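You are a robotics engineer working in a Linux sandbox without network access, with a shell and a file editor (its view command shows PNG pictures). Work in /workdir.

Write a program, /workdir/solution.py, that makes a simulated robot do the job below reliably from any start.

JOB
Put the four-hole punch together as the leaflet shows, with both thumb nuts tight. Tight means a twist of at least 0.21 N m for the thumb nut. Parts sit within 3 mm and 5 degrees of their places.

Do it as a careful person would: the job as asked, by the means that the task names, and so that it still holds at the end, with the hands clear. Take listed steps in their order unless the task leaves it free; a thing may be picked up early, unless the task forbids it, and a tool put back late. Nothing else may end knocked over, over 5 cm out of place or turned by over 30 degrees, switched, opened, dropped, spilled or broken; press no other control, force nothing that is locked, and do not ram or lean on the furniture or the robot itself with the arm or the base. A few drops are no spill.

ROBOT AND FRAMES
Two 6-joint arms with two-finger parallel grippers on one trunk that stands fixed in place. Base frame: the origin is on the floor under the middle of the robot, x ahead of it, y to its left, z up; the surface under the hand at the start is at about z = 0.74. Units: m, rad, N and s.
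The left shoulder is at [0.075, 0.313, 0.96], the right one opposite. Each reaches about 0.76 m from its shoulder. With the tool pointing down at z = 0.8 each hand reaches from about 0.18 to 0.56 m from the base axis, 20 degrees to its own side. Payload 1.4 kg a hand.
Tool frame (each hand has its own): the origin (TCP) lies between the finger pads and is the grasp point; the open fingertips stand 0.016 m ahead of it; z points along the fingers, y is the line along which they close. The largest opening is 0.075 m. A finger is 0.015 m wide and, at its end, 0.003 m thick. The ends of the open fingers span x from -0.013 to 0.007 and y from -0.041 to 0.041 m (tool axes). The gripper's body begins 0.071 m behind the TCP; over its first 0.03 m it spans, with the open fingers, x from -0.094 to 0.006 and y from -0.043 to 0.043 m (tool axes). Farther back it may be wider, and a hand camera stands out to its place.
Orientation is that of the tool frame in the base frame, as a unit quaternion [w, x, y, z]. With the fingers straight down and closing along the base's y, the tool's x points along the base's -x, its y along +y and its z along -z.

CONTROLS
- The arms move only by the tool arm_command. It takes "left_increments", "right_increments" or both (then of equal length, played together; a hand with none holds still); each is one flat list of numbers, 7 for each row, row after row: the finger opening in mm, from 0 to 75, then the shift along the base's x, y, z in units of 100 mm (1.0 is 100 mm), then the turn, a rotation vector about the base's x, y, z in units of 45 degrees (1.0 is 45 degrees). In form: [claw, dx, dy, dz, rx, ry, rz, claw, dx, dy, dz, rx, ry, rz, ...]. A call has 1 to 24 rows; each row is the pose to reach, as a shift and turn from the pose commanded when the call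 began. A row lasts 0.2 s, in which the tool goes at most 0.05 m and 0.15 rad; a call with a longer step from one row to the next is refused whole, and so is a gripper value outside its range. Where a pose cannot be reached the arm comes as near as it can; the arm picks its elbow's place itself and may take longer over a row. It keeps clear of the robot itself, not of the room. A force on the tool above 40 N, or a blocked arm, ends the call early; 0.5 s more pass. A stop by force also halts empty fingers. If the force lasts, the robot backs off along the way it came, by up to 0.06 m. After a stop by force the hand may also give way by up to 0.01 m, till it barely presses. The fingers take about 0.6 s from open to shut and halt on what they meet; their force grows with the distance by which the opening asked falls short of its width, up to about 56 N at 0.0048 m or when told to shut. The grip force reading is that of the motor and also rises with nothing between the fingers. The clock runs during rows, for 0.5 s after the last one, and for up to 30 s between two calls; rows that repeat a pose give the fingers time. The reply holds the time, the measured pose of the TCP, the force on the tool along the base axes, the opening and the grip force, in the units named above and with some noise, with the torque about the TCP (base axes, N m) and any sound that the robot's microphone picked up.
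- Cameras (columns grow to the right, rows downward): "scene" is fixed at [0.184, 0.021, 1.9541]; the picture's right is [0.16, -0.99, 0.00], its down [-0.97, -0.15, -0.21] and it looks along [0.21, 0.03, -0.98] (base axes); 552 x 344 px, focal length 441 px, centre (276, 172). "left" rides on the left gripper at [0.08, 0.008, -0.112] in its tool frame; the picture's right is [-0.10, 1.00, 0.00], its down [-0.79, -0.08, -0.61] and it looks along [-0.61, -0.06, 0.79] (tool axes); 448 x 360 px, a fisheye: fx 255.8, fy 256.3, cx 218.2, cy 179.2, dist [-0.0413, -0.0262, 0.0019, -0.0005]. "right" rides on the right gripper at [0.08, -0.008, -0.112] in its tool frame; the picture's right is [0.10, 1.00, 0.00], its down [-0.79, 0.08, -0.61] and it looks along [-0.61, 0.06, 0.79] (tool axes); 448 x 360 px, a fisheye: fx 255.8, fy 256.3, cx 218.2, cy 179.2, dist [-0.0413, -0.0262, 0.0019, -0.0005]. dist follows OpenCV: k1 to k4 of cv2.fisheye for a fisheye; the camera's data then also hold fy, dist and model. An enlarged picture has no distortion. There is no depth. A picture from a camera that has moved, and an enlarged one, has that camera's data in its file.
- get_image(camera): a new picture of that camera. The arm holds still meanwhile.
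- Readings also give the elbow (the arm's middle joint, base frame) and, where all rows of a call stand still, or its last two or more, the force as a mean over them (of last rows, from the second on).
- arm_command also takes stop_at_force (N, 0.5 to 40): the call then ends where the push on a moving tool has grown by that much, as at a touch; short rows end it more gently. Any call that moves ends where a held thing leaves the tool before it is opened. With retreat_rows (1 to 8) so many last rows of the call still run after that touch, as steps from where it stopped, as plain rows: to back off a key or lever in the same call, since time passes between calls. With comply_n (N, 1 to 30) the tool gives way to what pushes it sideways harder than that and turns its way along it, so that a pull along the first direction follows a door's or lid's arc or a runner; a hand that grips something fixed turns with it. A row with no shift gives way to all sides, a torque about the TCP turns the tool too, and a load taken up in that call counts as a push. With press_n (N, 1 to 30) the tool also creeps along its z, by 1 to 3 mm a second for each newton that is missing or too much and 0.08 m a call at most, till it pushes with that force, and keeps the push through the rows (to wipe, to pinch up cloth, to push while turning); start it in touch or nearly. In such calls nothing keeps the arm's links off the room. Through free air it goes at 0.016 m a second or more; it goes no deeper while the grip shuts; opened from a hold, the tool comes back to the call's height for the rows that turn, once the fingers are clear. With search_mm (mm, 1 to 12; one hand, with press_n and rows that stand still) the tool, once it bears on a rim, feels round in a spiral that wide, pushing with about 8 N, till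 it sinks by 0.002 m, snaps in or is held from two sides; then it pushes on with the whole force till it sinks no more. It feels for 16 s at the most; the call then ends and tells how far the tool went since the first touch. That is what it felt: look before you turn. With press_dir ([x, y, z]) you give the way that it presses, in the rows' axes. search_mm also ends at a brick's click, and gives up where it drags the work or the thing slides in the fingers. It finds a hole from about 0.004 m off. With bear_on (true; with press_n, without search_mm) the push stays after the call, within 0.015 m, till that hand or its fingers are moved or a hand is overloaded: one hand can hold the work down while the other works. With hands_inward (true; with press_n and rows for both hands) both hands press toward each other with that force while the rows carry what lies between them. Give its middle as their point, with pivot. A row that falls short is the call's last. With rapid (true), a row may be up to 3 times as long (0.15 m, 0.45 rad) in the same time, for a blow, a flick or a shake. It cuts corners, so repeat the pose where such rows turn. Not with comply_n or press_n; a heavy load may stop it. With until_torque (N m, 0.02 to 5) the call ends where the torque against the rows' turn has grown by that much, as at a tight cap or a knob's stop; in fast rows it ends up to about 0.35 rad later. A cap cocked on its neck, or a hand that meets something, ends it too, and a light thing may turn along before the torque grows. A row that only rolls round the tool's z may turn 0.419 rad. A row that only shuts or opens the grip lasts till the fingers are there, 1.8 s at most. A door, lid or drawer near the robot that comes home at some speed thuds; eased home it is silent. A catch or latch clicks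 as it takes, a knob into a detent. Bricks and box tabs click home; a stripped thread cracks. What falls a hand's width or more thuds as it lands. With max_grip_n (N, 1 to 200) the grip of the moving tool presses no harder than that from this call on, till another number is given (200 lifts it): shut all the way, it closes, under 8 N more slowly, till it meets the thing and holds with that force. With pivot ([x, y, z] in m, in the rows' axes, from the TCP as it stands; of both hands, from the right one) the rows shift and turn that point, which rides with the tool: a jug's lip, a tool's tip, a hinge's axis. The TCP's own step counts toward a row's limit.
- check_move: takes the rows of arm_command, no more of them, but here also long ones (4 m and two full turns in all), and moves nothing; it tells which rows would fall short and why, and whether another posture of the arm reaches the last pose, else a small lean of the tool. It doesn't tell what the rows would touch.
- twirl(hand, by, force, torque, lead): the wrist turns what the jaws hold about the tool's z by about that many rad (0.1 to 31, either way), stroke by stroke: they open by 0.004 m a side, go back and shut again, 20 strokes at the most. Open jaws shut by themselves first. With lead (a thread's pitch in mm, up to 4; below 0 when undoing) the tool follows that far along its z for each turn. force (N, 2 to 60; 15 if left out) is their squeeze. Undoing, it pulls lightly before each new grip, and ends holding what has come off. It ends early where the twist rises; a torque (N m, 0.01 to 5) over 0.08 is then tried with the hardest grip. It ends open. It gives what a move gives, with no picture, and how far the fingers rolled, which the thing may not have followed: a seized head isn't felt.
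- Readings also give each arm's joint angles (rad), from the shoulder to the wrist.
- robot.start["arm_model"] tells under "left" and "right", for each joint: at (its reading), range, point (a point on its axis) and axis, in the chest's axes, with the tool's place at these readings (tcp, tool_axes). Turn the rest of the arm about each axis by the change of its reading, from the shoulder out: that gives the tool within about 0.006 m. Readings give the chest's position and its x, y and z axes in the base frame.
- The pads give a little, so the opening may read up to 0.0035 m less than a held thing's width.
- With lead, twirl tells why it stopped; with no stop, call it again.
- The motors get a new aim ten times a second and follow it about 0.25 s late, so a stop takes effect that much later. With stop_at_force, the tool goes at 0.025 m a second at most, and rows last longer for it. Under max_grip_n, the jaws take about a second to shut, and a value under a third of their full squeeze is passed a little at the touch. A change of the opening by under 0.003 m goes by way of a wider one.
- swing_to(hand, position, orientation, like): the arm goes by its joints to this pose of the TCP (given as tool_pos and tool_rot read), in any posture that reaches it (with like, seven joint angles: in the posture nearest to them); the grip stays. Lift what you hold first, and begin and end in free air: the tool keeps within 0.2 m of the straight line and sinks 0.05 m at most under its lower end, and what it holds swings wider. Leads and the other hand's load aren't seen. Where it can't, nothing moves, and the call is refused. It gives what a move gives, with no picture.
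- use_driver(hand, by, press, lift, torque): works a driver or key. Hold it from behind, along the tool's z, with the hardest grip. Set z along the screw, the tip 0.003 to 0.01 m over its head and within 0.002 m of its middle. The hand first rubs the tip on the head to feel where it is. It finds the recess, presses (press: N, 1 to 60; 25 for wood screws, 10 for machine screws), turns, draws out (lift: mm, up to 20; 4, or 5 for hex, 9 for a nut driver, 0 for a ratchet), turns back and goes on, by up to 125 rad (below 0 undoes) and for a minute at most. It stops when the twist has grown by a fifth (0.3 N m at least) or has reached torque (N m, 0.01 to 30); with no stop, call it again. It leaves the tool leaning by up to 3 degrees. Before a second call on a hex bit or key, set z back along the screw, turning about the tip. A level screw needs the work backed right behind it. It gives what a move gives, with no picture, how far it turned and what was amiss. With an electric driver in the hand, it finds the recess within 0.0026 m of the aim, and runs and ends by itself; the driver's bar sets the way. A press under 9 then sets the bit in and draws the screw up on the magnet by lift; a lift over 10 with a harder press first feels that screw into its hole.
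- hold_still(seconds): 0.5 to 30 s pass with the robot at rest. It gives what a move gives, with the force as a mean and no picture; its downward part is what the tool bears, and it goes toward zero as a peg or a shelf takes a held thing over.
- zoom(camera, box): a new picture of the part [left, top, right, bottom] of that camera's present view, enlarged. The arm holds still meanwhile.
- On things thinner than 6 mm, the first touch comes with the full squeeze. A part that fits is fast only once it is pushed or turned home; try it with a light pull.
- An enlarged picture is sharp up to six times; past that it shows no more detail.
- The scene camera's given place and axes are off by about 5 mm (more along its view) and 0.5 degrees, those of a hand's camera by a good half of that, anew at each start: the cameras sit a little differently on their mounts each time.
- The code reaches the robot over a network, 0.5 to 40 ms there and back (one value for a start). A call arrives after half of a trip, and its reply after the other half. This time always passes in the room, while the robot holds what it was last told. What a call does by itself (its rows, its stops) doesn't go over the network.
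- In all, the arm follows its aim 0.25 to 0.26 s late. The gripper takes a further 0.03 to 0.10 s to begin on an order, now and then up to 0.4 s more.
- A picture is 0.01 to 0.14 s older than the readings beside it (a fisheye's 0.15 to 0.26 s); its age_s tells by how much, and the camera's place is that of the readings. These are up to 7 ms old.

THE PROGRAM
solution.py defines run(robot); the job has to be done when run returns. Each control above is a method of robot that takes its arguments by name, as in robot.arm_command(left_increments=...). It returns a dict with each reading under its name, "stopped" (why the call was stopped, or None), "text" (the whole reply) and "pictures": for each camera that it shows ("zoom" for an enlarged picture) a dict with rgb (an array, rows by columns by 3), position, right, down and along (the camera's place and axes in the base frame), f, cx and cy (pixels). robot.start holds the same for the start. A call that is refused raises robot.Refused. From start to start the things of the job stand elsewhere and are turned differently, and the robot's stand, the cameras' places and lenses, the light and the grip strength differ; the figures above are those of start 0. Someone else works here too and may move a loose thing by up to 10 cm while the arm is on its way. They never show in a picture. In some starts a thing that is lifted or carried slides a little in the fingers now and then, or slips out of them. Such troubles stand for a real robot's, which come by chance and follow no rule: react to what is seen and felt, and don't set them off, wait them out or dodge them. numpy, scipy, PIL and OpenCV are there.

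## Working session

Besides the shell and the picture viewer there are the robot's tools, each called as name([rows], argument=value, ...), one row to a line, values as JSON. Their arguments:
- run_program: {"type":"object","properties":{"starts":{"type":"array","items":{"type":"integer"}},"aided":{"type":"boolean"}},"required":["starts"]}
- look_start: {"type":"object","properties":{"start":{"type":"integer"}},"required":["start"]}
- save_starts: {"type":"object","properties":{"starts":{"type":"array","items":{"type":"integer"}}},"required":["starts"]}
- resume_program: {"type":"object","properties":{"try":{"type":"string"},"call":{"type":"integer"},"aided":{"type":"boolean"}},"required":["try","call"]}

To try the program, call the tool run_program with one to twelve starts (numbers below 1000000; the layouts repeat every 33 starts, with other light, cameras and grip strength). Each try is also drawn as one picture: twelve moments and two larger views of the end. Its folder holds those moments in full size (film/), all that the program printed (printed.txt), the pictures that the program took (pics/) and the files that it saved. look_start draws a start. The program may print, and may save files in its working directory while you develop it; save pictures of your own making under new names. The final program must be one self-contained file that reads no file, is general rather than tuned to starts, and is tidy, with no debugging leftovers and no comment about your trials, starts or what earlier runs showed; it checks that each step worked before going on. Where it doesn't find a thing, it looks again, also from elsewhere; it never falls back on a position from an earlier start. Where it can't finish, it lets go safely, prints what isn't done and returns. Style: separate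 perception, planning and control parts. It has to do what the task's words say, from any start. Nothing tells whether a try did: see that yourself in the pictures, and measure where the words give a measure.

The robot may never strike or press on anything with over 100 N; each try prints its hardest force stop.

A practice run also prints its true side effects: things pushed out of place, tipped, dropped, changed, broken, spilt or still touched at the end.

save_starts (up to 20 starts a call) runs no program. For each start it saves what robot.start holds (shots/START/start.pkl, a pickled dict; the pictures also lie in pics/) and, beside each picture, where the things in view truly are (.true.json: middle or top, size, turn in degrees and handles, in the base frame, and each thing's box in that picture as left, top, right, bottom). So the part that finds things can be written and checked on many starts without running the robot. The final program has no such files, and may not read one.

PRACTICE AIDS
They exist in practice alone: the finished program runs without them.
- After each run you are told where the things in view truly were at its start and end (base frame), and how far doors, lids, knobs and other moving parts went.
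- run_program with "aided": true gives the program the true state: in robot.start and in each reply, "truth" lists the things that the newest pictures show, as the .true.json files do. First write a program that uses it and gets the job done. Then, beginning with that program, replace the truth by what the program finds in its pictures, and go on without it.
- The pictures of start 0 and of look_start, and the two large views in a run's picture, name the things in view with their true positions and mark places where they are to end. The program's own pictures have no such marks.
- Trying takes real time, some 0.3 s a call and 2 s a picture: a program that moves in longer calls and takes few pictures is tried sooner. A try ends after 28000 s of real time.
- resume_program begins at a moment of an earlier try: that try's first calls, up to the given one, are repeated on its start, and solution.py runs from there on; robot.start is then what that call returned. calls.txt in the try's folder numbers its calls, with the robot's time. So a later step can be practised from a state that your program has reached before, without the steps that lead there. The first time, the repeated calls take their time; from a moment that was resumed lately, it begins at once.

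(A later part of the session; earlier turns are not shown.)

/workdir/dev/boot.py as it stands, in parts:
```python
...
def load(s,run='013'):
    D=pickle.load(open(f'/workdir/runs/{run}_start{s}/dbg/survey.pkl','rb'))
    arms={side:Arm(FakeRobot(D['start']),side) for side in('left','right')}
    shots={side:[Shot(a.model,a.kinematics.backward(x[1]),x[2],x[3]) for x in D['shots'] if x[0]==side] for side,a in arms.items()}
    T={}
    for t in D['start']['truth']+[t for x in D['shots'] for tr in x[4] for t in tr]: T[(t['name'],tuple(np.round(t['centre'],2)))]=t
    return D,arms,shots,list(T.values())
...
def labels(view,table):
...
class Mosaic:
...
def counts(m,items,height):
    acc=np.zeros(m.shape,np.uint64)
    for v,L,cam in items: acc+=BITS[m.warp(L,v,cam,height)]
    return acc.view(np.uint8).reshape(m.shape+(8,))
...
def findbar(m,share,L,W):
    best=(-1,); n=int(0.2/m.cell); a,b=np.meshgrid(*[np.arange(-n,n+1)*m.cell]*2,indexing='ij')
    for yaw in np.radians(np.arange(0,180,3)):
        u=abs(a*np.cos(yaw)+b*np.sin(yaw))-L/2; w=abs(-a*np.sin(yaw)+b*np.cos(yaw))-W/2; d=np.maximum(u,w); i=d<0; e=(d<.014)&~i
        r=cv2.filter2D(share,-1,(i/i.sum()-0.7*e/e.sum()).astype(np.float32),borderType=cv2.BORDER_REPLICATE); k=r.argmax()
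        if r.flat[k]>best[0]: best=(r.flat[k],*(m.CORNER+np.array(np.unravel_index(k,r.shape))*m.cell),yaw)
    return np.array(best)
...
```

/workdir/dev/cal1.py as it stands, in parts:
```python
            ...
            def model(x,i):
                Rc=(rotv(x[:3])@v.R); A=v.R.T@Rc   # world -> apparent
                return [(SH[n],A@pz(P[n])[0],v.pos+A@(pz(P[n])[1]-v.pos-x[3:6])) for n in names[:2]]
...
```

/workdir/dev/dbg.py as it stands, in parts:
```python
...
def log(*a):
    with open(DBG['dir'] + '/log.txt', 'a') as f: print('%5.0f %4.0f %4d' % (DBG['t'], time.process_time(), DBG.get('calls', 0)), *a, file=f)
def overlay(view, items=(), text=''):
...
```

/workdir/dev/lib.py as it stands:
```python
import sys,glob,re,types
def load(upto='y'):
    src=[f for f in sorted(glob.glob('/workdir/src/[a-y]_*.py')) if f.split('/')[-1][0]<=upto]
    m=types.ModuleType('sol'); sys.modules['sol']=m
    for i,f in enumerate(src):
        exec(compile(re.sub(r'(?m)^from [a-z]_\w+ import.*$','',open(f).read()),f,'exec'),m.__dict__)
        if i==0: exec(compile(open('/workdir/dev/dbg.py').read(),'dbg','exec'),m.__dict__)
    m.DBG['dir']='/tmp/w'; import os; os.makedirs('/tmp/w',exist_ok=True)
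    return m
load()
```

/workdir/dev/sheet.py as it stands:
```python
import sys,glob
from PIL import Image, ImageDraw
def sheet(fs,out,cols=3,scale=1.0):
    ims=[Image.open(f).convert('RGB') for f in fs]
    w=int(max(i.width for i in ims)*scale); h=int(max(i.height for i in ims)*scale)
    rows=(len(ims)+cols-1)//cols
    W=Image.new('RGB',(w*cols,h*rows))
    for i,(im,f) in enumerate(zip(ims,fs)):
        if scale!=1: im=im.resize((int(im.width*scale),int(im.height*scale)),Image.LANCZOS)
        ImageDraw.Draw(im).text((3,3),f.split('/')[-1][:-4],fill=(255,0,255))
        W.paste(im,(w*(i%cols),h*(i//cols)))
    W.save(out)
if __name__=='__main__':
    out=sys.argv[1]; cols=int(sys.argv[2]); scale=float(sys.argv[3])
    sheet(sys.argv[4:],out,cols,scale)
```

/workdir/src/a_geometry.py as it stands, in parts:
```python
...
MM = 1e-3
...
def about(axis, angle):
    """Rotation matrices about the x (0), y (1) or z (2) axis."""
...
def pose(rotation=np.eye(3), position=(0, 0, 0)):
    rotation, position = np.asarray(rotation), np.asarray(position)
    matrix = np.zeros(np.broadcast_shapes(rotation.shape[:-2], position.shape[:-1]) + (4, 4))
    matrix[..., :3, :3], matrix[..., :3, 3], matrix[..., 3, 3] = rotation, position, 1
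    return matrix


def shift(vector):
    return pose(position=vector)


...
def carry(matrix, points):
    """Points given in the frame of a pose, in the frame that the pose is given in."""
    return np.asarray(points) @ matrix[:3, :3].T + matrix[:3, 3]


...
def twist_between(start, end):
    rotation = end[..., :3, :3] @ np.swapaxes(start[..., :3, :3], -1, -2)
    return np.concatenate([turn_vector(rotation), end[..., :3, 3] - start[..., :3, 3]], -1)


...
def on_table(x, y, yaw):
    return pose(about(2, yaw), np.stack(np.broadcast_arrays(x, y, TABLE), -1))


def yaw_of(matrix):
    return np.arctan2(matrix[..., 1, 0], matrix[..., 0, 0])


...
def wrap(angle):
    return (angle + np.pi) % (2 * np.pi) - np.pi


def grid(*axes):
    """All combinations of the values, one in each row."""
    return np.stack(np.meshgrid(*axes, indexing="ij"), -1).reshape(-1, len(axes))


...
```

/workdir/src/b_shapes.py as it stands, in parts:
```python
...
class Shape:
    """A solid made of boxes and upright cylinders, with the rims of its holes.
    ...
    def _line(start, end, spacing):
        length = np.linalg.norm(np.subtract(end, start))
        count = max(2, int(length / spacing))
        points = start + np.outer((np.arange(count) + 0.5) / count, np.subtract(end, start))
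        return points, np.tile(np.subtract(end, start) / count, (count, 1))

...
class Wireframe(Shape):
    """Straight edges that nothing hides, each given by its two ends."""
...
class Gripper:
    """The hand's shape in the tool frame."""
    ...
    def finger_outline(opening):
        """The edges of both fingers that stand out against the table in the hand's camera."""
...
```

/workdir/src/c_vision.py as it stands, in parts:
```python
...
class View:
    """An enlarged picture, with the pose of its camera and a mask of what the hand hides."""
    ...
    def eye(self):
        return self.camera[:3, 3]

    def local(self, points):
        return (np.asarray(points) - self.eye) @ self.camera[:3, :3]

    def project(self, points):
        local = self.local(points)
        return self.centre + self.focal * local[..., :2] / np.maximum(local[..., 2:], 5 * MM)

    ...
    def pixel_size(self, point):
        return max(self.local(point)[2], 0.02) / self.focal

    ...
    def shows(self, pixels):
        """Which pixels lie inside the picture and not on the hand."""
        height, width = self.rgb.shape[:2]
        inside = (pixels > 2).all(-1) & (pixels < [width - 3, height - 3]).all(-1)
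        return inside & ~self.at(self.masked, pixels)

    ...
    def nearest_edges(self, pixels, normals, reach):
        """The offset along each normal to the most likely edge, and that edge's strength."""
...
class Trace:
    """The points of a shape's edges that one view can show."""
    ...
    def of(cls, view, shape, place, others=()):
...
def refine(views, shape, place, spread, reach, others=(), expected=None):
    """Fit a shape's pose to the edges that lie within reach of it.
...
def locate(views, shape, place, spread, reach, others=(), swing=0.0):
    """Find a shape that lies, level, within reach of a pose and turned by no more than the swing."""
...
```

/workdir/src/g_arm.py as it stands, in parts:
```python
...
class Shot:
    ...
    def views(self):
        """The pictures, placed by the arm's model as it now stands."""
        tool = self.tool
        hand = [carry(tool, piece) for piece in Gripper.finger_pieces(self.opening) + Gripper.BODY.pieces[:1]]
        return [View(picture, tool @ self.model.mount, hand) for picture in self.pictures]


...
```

```bash
cd /workdir/dev && cat > /tmp/v4.py <<'E'
import sys; sys.path.insert(0,'/workdir/dev')
from boot import *
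ims=[]
for s in (0,1,2,3,6,8,13,15,16,18):
    D,arms,shots,T=load(s)
    for side,read,op,pics in D['fingers']:
        a=arms[side]; v=View(pics[0],a.model.mount); sh=Gripper.finger_outline(op)
        f=refine([v],sh,np.eye(4),[.006]*3+[.003]*3,.005)
        print(s,side,'%.0f'%(op*1e3),twist_between(np.eye(4),f.place)*1e3,'%.2f'%f.share,end=' | ' if op>.04 else '\n')
        if s in(0,3,16): ims.append(overlay(v,[(sh,f.place)]))
cv2.imwrite('/tmp/w/a.png',np.vstack([np.hstack(ims[i:i+4]) for i in range(0,12,4)])[:,:,::-1])
E
python3 /tmp/v4.py
```

```text
0 left 60 [ -5.2  -2.2  10.9   9.8   0.2 -19.4] 0.50 | 0 left 25 [-3.8  3.8 15.8 -8.4 -5.   8.7] 0.35
0 right 60 [ 3.2  5.  -4.8 -0.1  2.5  0.8] 0.79 | 0 right 25 [10.4 15.7 -3.8  0.2  2.5  0.4] 0.90
1 left 60 [ 9.9  2.7 -5.1  2.4  2.2 -5. ] 0.85 | 1 left 25 [15.  13.1  4.1  1.9  2.3 -3.6] 0.84
1 right 60 [-3.4  3.7  0.4  1.   1.1 -2.4] 0.80 | 1 right 25 [-1.  15.1  0.1  2.2  1.  -4.4] 0.93
2 left 60 [ 7.3 -0.5 -0.   4.6  2.3 -4.6] 0.79 | 2 left 25 [ 2.5 13.6 -1.6  4.8  2.1 -5. ] 0.91
2 right 60 [-7.2  6.9  5.9  2.2 -4.6 -0.7] 0.82 | 2 right 25 [ 1.2  3.9  2.4  0.9 -4.5 -1. ] 0.38
3 left 60 [10.3 -1.4 -5.   3.6  1.3 -2.8] 0.76 | 3 left 25 [ 3.4 12.1 -8.9  3.9  1.1 -3.4] 0.89
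3 right 60 [ 0.8  4.9 -3.5 -2.   1.5  4.1] 0.78 | 3 right 25 [ 3.9 16.9  1.7 -1.7  1.6  4. ] 0.92
6 left 60 [ 5.6 -1.8  0.2  2.2 -1.2 -2.4] 0.78 | 6 left 25 [-5.6 12.9 -2.   3.  -1.1 -4. ] 0.87
6 right 60 [-0.6  3.5  0.1 -0.6 -1.5 -2.8] 0.83 | 6 right 25 [-3.2 14.4 -4.7 -0.2 -1.5 -3.2] 0.96
8 left 60 [ 7.1  3.  -3.8  0.1  2.3 -0.4] 0.81 | 8 left 25 [ 0.9 14.2  2.1 -0.7  2.1  0.7] 0.88
8 right 60 [-5.7  5.6 -0.5 -3.9 -0.3 -1.5] 0.84 | 8 right 25 [-6.1 18.8 -4.  -4.3 -0.3 -0.5] 0.95
13 left 60 [ 1.1  1.1  0.7 -1.9  0.7 -2.1] 0.82 | 13 left 25 [ 2.2 14.5  8.  -1.5  0.8 -2.3] 0.95
13 right 60 [ 1.1  0.9 -1.2  0.7  0.4 -1.6] 0.79 | 13 right 25 [ 4.1 15.9  1.1  0.8  0.5 -1.5] 0.92
15 left 60 [-1.7  2.4  0.3  1.1  0.1 -2. ] 0.82 | 15 left 25 [-2.4 15.6  0.1  1.3  0.2 -2.2] 0.91
15 right 60 [-5.7  3.8  1.3  0.7 -0.9 -3.2] 0.80 | 15 right 25 [-9.9 13.9 -2.   1.5 -1.1 -4.3] 0.94
16 left 60 [ 4.7  7.2 -1.4 -3.7  0.2  4.8] 0.78 | 16 left 25 [ 5.9 23.7  0.  -2.9  0.3  3.7] 0.92
16 right 60 [ 6.5  4.6 -4.1  0.9  2.4  1.9] 0.80 | 16 right 25 [13.8 14.3 -1.6  1.5  2.4  1. ] 0.89
18 left 60 [ 7.6 -1.8  2.   0.6 -0.8 -1.8] 0.77 | 18 left 25 [-1.8 11.6 -0.9  1.3 -0.7 -3.3] 0.89
18 right 60 [-2.9  4.7 -0.5  1.8 -1.  -1. ] 0.82 | 18 right 25 [-5.2 15.7 -3.2  1.9 -1.1 -0.8] 0.91
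```

View /tmp/w/a.png

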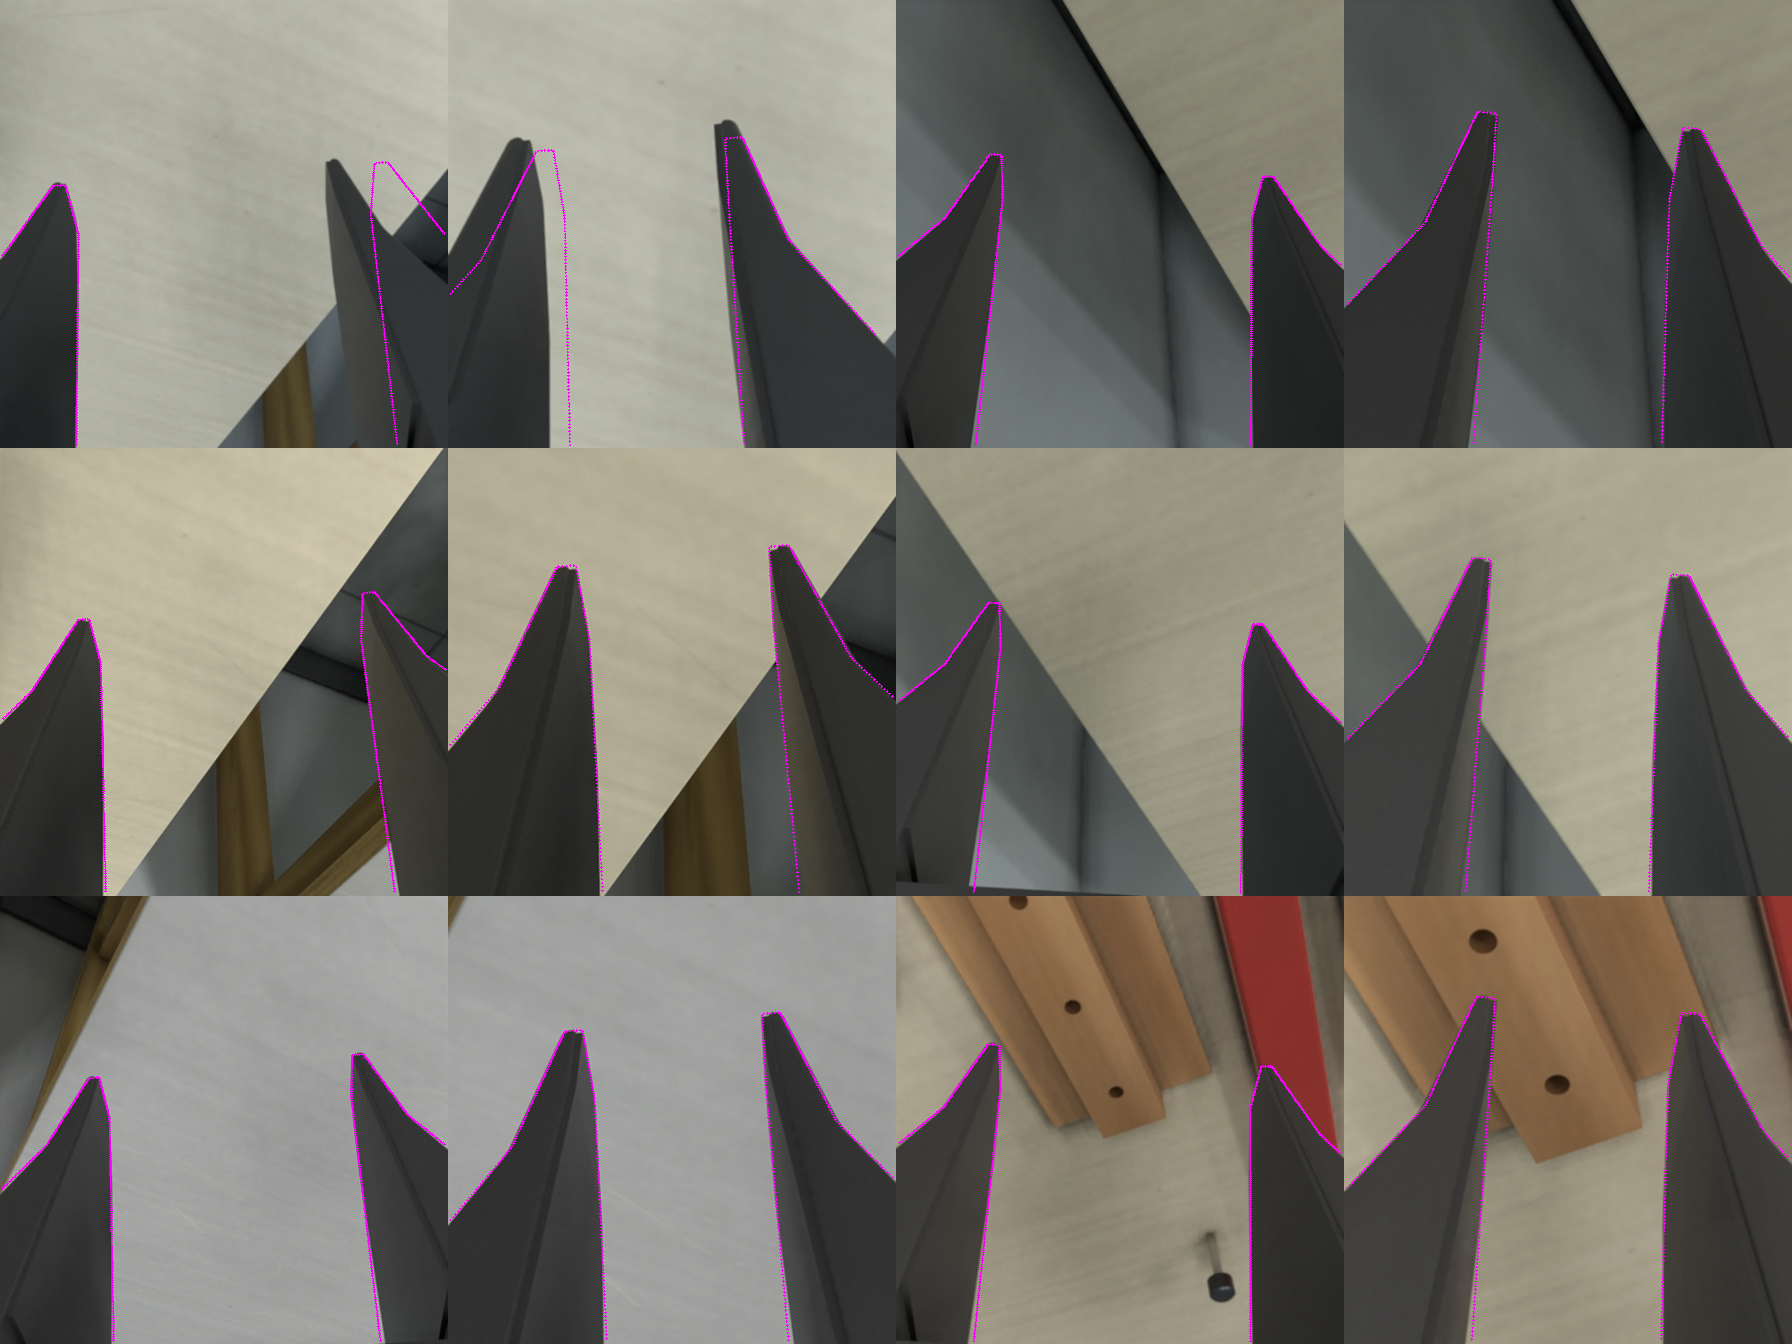

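```bash
cd /workdir/dev && cat > calv.py <<'E'
from boot import *
def loadcal(s):
    D,arms,shots,T=load(s); E,P,tables=pickle.load(open(f'/tmp/w/cal{s}.pkl','rb'))
    for k,a in arms.items(): a.model.errors=E[k]
    return D,arms,shots,T,P,tables
def racks(shots,tables):
    m=Mosaic(0.004); c=counts(m,[(v,labels(v,tables[k]),v.camera) for k in shots for s in shots[k] for v in s.views()],0.006).astype(np.float32); sh=c[...,5]/(c[...,1:].sum(2)+1e-3); out=[]
    for k in range(2):
        b=findbar(m,sh,.25,.09); out.append(b)
        X=m.CORNER+np.moveaxis(np.indices(m.shape),0,-1)*m.cell; sh[np.abs((X-b[1:3])@about(2,b[3])[:2,:2]).__lt__([.135,.055]).all(-1)]=0
    return [on_table(b[1],b[2],wrap(2*b[3])/2) for b in sorted(out,key=lambda b:-b[2])]
E
cat > /tmp/v5.py <<'E'
import sys; sys.path.insert(0,'/workdir/dev')
from calv import *
ims=[]
for s in (8,):
    D,arms,shots,T,P,tables=loadcal(s); R=racks(shots,tables)
    for k,r in zip(('left','right'),R):
        V=[v for sh in shots[k] for v in sh.views()]
        pts=carry(r,grid([-.13,0,.13],[-.05,.05],[0,.04]))
        V=sorted(V,key=lambda v:-(v.shows(v.project(pts)).sum()*1e3+np.ptp(v.project(pts),axis=0).clip(0,448).prod()**.5))[:3]
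        row=[]
        for v in V:
            u=v.project(pts); lo=np.maximum(u.min(0),0).astype(int); hi=np.minimum(u.max(0),448).astype(int); z=560/max(hi-lo)
            im=cv2.resize(v.rgb[lo[1]:hi[1],lo[0]:hi[0]],None,fx=z,fy=z,interpolation=cv2.INTER_CUBIC); row.append(np.pad(im,((0,562-im.shape[0]),(0,562-im.shape[1]),(0,0))))
        ims.append(np.hstack(row))
cv2.imwrite('/tmp/w/a.png',np.vstack(ims)[:,:,::-1])
E
python3 /tmp/v5.py
```

```text
(no output)
```

View /tmp/w/a.png

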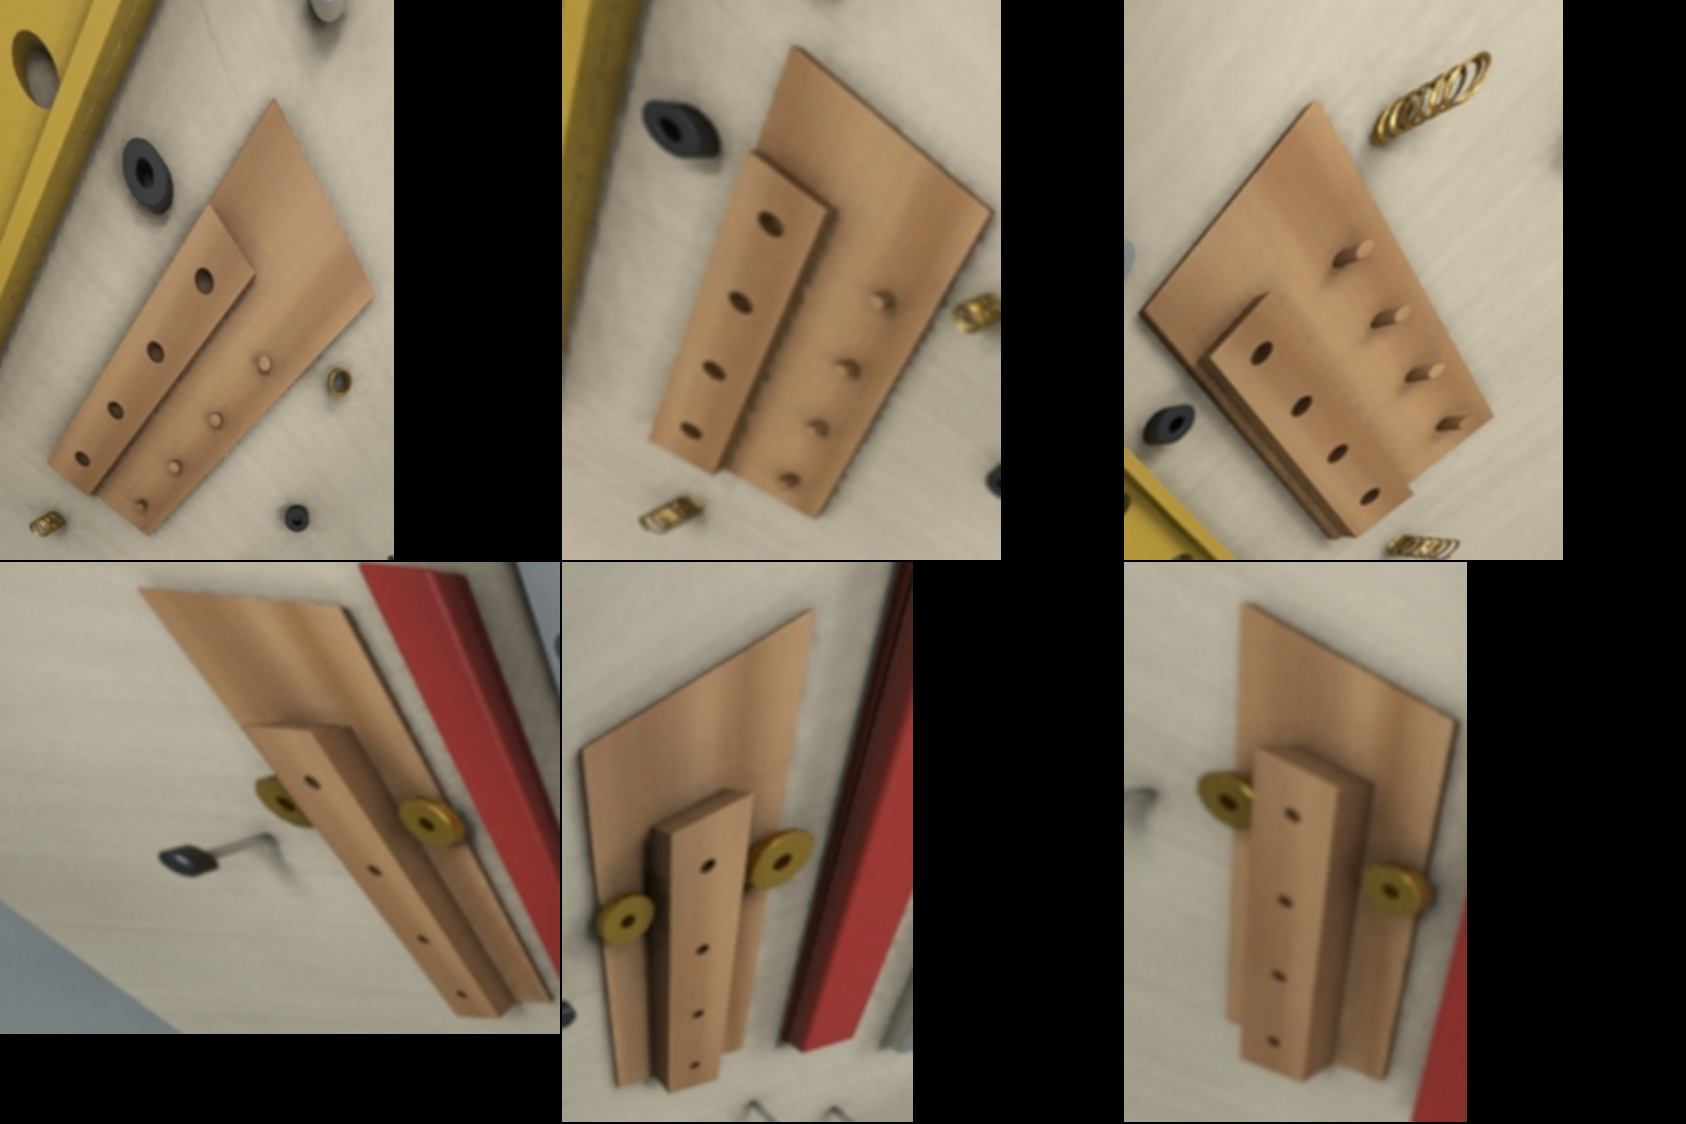

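```bash
cd /workdir/dev && cat > pfit.py <<'E'
from calv import *
def score(V,shape,place,scale):
    tot=0;w=0
    for v in V:
        t=Trace.of(v,shape,place)
        if len(t.points)<5: continue
        off,st=v.nearest_edges(t.pixels,t.normals,2.5*scale); size=v.pixel_size(t.points.mean(0))
        L=np.minimum(t.lengths,4e-3/size)*size
        tot+=(L*np.clip(st/v.faint-.7,0,2)/2*np.exp(-.5*(off/scale)**2)).sum(); w+=L.sum()
    return tot/w
def pfit(sets,make,p,steps,free=None):
    """sets: list of [views, place]; make(p)->Shape"""
    p=np.array(p,float)
    for step,scale in steps:
        for st in sets: st[1]=refine(st[0],make(p),st[1],[1e-5,1e-5,.03,.005,.005,1e-6],step*2e-3).place
        f=lambda q:np.mean([score(V,make(q),pl,scale) for V,pl in sets]); best=f(p)
        for i in (free or range(len(p))):
            for d in(1,-1):
                moved=False
                while True:
                    q=p.copy(); q[i]+=d*step; s=f(q)
                    if s<=best: break
                    p,best,moved=q,s,True
                if moved: break
        print(step,'%.3f'%best,p,flush=True)
    return p
def near(shots,pl,n=6,ext=(.13,.05)):
    V=[v for k in shots for sh in shots[k] for v in sh.views()]; pts=carry(pl,grid([-ext[0],0,ext[0]],[-ext[1],ext[1]],[0,.03]))
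    return sorted(V,key=lambda v:-(v.shows(v.project(pts)).sum()*1e3+np.ptp(v.project(pts),axis=0).clip(0,448).prod()**.5))[:n]
if __name__=='__main__':
    which=sys.argv[1]; sets=[]
    for s in(2,6,13):
        D,arms,shots,T,P,tables=loadcal(s); R=racks(shots,tables); pl=dict(l=R[0],r=R[1],h=P['press bar'])[which]; sets.append([near(shots,pl),pl])
    if which=='l':
        make=lambda p:Shape([(-p[0],p[0],-p[1],p[1],0,p[2]),(p[3],p[4],p[5],p[6],p[2],p[7])],[(p[8]+p[9]*(i-1.5),p[10],p[2],p[11],p[12]) for i in range(4)],[(p[8]+p[9]*(i-1.5),(p[5]+p[6])/2,p[7],p[13]) for i in range(4)])
        p=[125,45,6,-60,123,-42,-8,16,33,45,25,20,3.5,5.3]
    if which=='r':
        make=lambda p:Shape([(-p[0],p[0],-p[1],p[1],0,p[2]),(p[3],p[4],-p[5],p[5],p[2],p[6])],[],[(p[7]+p[8]*(i-1.5),0,p[6],p[9]) for i in range(4)])
        p=[125,45,6,-55,123,16,32,35,45,3.4]
    if which=='h':
        make=lambda p:Shape([(-p[0],p[0],-p[1],p[1],0,p[2])]); p=[138,15,22]
    p=pfit(sets,make,p,[(3,3),(2,2),(1,1.5),(1,1),(.5,1),(.25,1)])
    cv2.imwrite(f'/tmp/w/{which}.png',np.hstack([overlay(v,[(make(p),sets[0][1])]) for v in sets[0][0][:4]])[:,:,::-1])
E
export OMP_NUM_THREADS=1; (python3 pfit.py l > /tmp/w/o1 & (python3 pfit.py r; python3 pfit.py h) > /tmp/w/o2; wait); cat /tmp/w/o1 /tmp/w/o2; python3 sheet.py /tmp/w/a.png 1 1 /tmp/w/l.png /tmp/w/r.png
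```

```text
3 0.712 [125.   45.    6.  -54.  123.  -42.   -8.   13.   21.   48.   25.    5.   -2.5  -0.7]
2 0.667 [125.   45.    6.  -54.  125.  -42.   -8.   13.   27.   48.   25.    5.   -2.5  -0.7]
1 0.628 [125.   45.    5.  -53.  125.  -42.   -8.   13.   26.   48.   25.    5.   -2.5   0.3]
1 0.544 [125.   45.    5.  -54.  125.  -42.   -6.   13.   27.   48.   25.    5.   -2.5   0.3]
0.5 0.559 [125.   45.    5.  -54.5 125.  -41.5  -5.5  13.5  27.   48.   25.    5.   -2.5  -0.2]
0.25 0.563 [125.2  45.2   5.  -54.  125.  -41.   -5.5  13.5  27.2  48.2  25.    5.   -2.5   0. ]
3 0.741 [125.   45.    6.  -52.  123.   16.   26.   26.   51.    0.4]
2 0.699 [125.   45.    6.  -52.  127.   16.   28.   26.   49.    0.4]
1 0.667 [125.   45.    5.  -53.  126.   17.   28.   25.   50.    0.4]
1 0.586 [125.   45.    5.  -53.  126.   17.   27.   24.   50.    0.4]
0.5 0.588 [125.   45.    5.  -52.5 126.   17.   27.   24.5  50.5  -0.1]
0.25 0.590 [125.   45.    5.  -52.5 126.2  16.8  27.2  24.2  50.5  -0.1]
3 0.830 [138.  15.  19.]
2 0.847 [138.  15.  19.]
1 0.818 [138.  15.  20.]
1 0.743 [138.  15.  20.]
0.5 0.744 [138.   15.5  20. ]
0.25 0.754 [138.   15.5  19.8]
```

View /tmp/w/a.png

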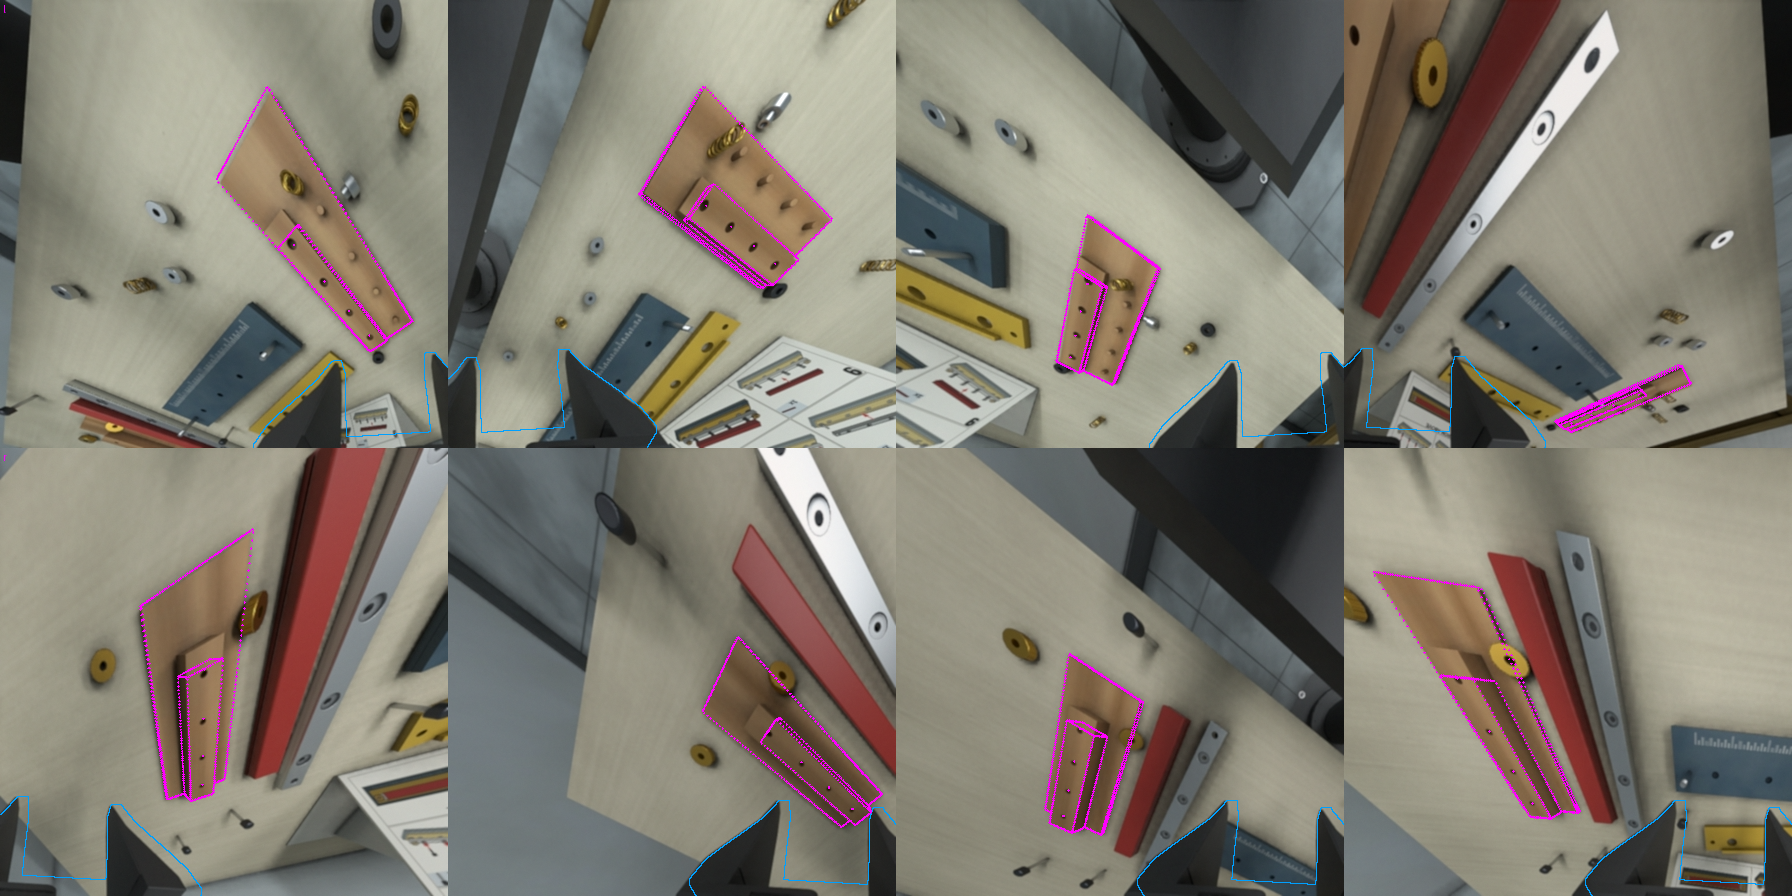

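```bash
cd /workdir/dev && sed -i 's/p=\[125,45,6,-60,123,-42,-8,16,33,45,25,20,3.5,5.3\]/p=[125,45,5,-75,125,-41,-6,14,25,50,24,20,3.5,5.3]; free=range(12)/; s/p=\[125,45,6,-55,123,16,32,35,45,3.4\]/p=[125,45,5,-75,125,17,28,25,50,3.4]; free=range(9)/; s/\[(3,3),(2,2),(1,1.5),(1,1),(.5,1),(.25,1)\])/[(2,2),(1,1.5),(1,1),(.5,1),(.25,1)],free)/' pfit.py; export OMP_NUM_THREADS=1; (python3 pfit.py l > /tmp/w/o1 & (python3 pfit.py r) > /tmp/w/o2; wait); tail -qn1 /tmp/w/o1 /tmp/w/o2
cat > /tmp/v6.py <<'E'
import sys; sys.path.insert(0,'/workdir/dev')
from calv import *
def crop(v,pts,n=448):
    u=v.project(pts); lo=np.maximum(u.min(0),0).astype(int); hi=np.minimum(u.max(0),448).astype(int); z=(n-2)/max(hi-lo)
    im=cv2.resize(v.rgb[lo[1]:hi[1],lo[0]:hi[0]],None,fx=z,fy=z,interpolation=cv2.INTER_CUBIC); return np.pad(im,((0,n-im.shape[0]),(0,n-im.shape[1]),(0,0)))
rows=[]
D,arms,shots,T,P,tables=loadcal(18); V=[v for k in shots for sh in shots[k] for v in sh.views()]
row=[]
for e in(-.125,.125):
    pts=carry(P['press bar'],grid([e-.03,e+.03],[-.025,.025],[0,.025])); W=sorted(V,key=lambda v:-(v.shows(v.project(pts)).sum()*1e3+np.ptp(v.project(pts),axis=0).clip(0,448).prod()**.5))[:2]; row+=[crop(v,pts) for v in W]
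cv2.imwrite('/tmp/w/h.png',np.hstack(row)[:,:,::-1])
D,arms,shots,T,P,tables=loadcal(6); V=[v for k in shots for sh in shots[k] for v in sh.views()]
pts=grid([.66,.75],[-.1,0,.1,.2],[.74,.85]); W=sorted(V,key=lambda v:-(v.shows(v.project(pts)).sum()))[:4]
cv2.imwrite('/tmp/w/f.png',np.hstack([v.rgb for v in W])[:,:,::-1])
E
python3 /tmp/v6.py; python3 sheet.py /tmp/w/a.png 1 0.9 /tmp/w/l.png /tmp/w/r.png /tmp/w/h.png /tmp/w/f.png
```

```text
0.25 0.583 [126.2  46.    3.8 -75.  125.  -40.8  -6.2  13.   25.   50.   25.8   5.5   3.5   5.3]
0.25 0.623 [126.   45.    4.8 -75.  125.5  16.8  27.2  25.2  50.    3.4]
```

View /tmp/w/a.png

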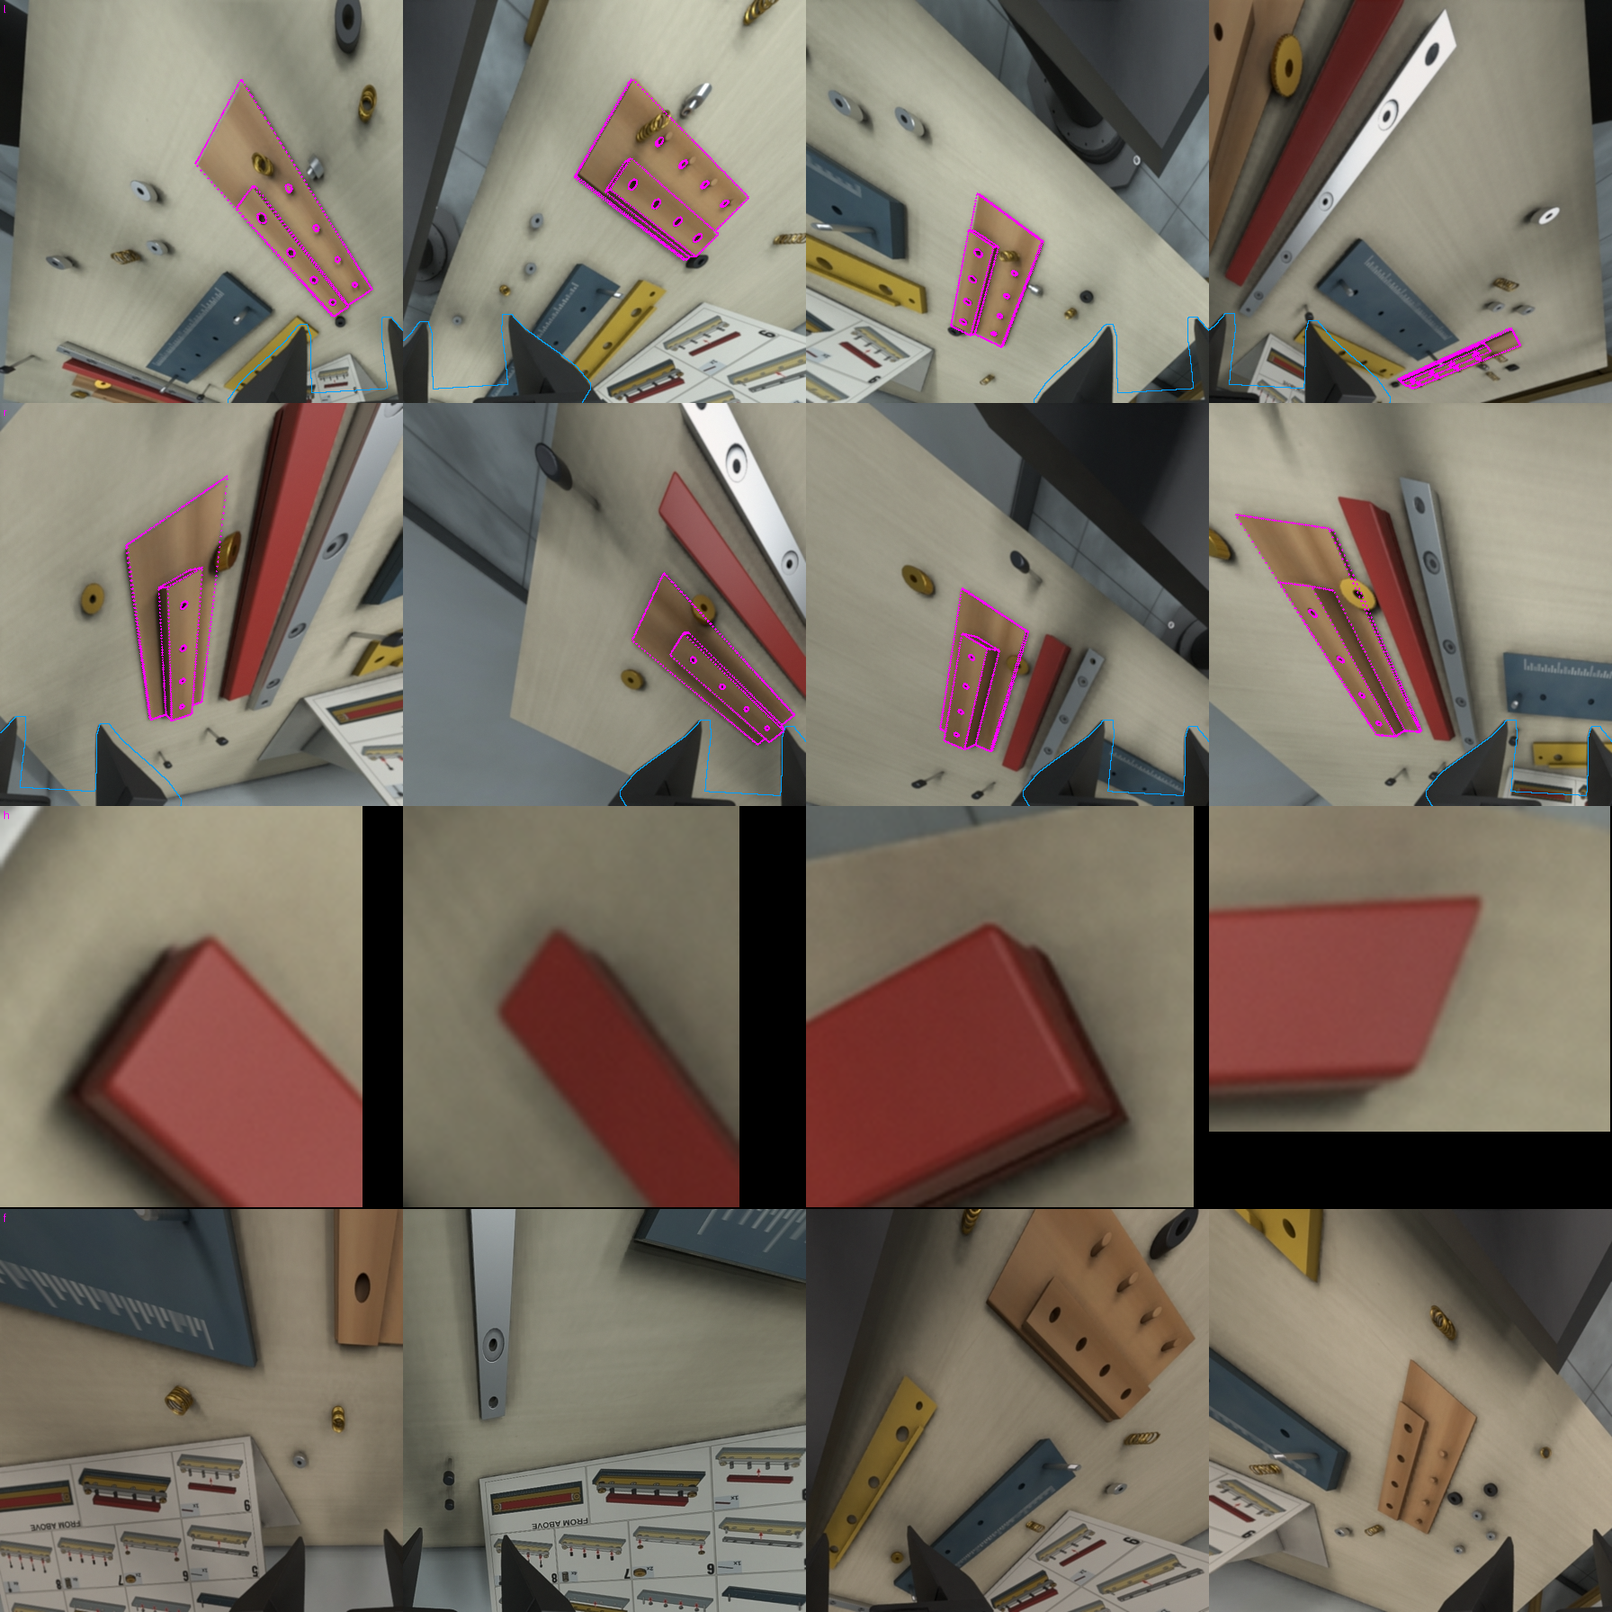

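```bash
cd /workdir/dev && cat > /tmp/v7.py <<'E'
import sys; sys.path.insert(0,'/workdir/dev')
from calv import *
from scipy.optimize import minimize
rows=[]
for s in (6,2,16):
    D,arms,shots,T,P,tables=loadcal(s); V=[v for k in shots for sh in shots[k] for v in sh.views()]
    def tex(p,cell,u=(-.25,.25),w=(-.02,.3)):
        F=on_table(p[0],0,p[1])@pose(about(1,p[2])); U,W=np.meshgrid(np.arange(u[1],u[0],-cell),np.arange(w[1],w[0],-cell)); X=carry(F,np.stack([0*U,U,W],-1)); out=[]
        for v in V:
            px=v.project(X).astype(np.float32); ok=v.shows(px)&(v.local(X)[...,2]>.05)
            if ok.mean()>.05: out.append((cv2.remap(v.rgb,px[...,0],px[...,1],cv2.INTER_LINEAR).astype(np.float32),ok,np.linalg.norm(X-v.eye,axis=-1)))
        return out
    def cost(p,cell):
        o=tex(p,cell,w=(0,.1)); A=np.array([(np.log((i[...,0]+6)/(i[...,1]+6))>.3)*k for i,k,_ in o]).astype(np.float32); n=np.sum([k for _,k,_ in o],0); k=A.sum(0)
        return -(k*(k-1)).sum()/(((n-1)*k).sum()+20)
    best=min((cost([x,y,.45],.005),x,y) for x in np.arange(.6,.76,.01) for y in(-.15,0,.15))
    def cost2(p):
        o=tex(p,.003,w=(0,.2)); A=[]
        for i,k,_ in o: g=np.log(i.mean(2)+6); A.append((cv2.GaussianBlur(g,(0,0),1.2)-cv2.GaussianBlur(g,(0,0),5))*k)
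        A=np.array(A); n=np.sum([k for _,k,_ in o],0); return -((A.sum(0)**2-(A**2).sum(0)).sum())/((n-1)*(A**2).sum(0)).sum()
    x0=np.array([best[1],best[2],.45]); r=minimize(cost2,x0,method='Nelder-Mead',options=dict(initial_simplex=x0+np.r_[np.zeros((1,3)),np.diag([.01,.07,.1])],maxfev=120)); print(s,best,r.x*1e3,r.fun)
    o=tex(r.x,.001); im=sum(i*(k/d**4)[...,None] for i,k,d in o)/(sum(k/d**4 for i,k,d in o)+1e-6)[...,None]; im=im.astype(np.uint8).copy()
    for g in range(0,500,50): im[-6:,g]=(255,0,255)
    for g in range(0,320,50): im[g,:6]=(255,0,255)
    rows.append(im)
cv2.imwrite('/tmp/w/a.png',np.hstack(rows)[:,:,::-1])
E
OMP_NUM_THREADS=1 python3 /tmp/v7.py
```

```text
6 (np.float64(-0.7567249742760547), np.float64(0.61), 0.15) [625.2 168.1 384.8] -0.43001838058034064
2 (np.float64(-0.8254154447702835), np.float64(0.67), -0.15) [651.2 -91.3 570. ] -0.4347230107261888
16 (np.float64(-0.5415230335318082), np.float64(0.63), 0) [641.1 -80.5 466.4] -0.27105676873442974
```

View /tmp/w/a.png

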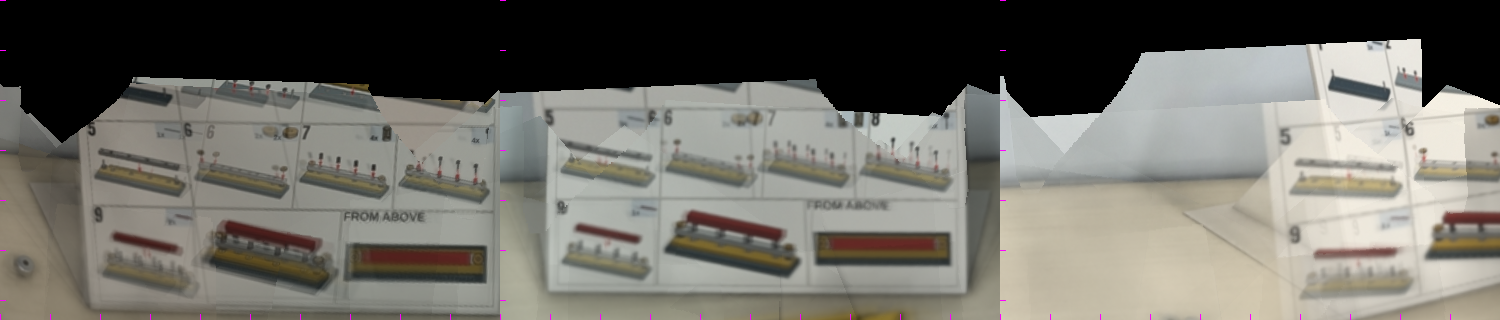

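```bash
cd /workdir/dev && cat > /tmp/v8.py <<'E'
import sys; sys.path.insert(0,'/workdir/dev')
from pfit import *
def make(p):
    lean=p[0]*.01; pt=lambda u,w:np.array([w*np.sin(lean),u,w*np.cos(lean)])*MM
    def rect(u0,u1,w0,w1): c=[pt(u0,w0),pt(u1,w0),pt(u1,w1),pt(u0,w1)]; return list(zip(c,c[1:]+c[:1]))
    L=rect(-p[1],p[1],p[9],297)+rect(p[2],p[3],p[4],p[5])+[(pt(-200,w),pt(200,w)) for w in p[6:8]]+[(pt(u,p[6]),pt(u,280)) for u in(-p[8],0,p[8])]
    W=Wireframe([]); W._fixed_edges=[W._line(a,b,3*MM) for a,b in L]; return W
sets=[]; p=[53,210,-186,-52,27,62,93,181,100,0]
for s,x,y,yaw in((2,.654,-.012,-.091),(6,.63,-.05,.13)):
    D,arms,shots,T,P,tables=loadcal(s); pl=on_table(x,y,yaw); V=near(shots,pl@shift([.04,0,.06]),6,(.03,.18))
    W=make(p); W.__dict__['corners']=grid([-.2,.2],[-.2,.2],[0]); f=locate(V,W,pl,[1e-5,1e-5,.03,.02,.02,1e-6],.04,swing=.1); print(f.place[:2,3]*1e3,yaw_of(f.place),f.share); sets.append([V,f.place])
p=pfit(sets,make,p,[(2,2),(2,2),(1,1.5),(1,1.5),(1,1),(.5,1)])
cv2.imwrite('/tmp/w/a.png',np.hstack([overlay(v,[(make(p),st[1])]) for st in sets for v in st[0][:2]])[:,:,::-1])
E
OMP_NUM_THREADS=1 python3 /tmp/v8.py
```

```text
[660.4  -5.9] -0.09405382844074309 0.6969779226475242
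[620.6 -43.5] 0.14228513764954406 0.6285800234162607
2 0.771 [  49.  210. -184.  -58.   27.   62.   95.  185.  100.    0.]
2 0.791 [  49.  210. -184.  -58.   27.   62.   95.  185.  100.    0.]
1 0.747 [  49.  210. -182.  -56.   28.   62.   94.  185.  101.    0.]
1 0.751 [  49.  210. -181.  -56.   28.   62.   94.  185.  101.    0.]
1 0.660 [  50.  210. -180.  -54.   28.   62.   94.  186.  101.    0.]
0.5 0.665 [  50.   210.  -180.5  -54.5   28.    62.5   94.   186.   100.5    0. ]
```

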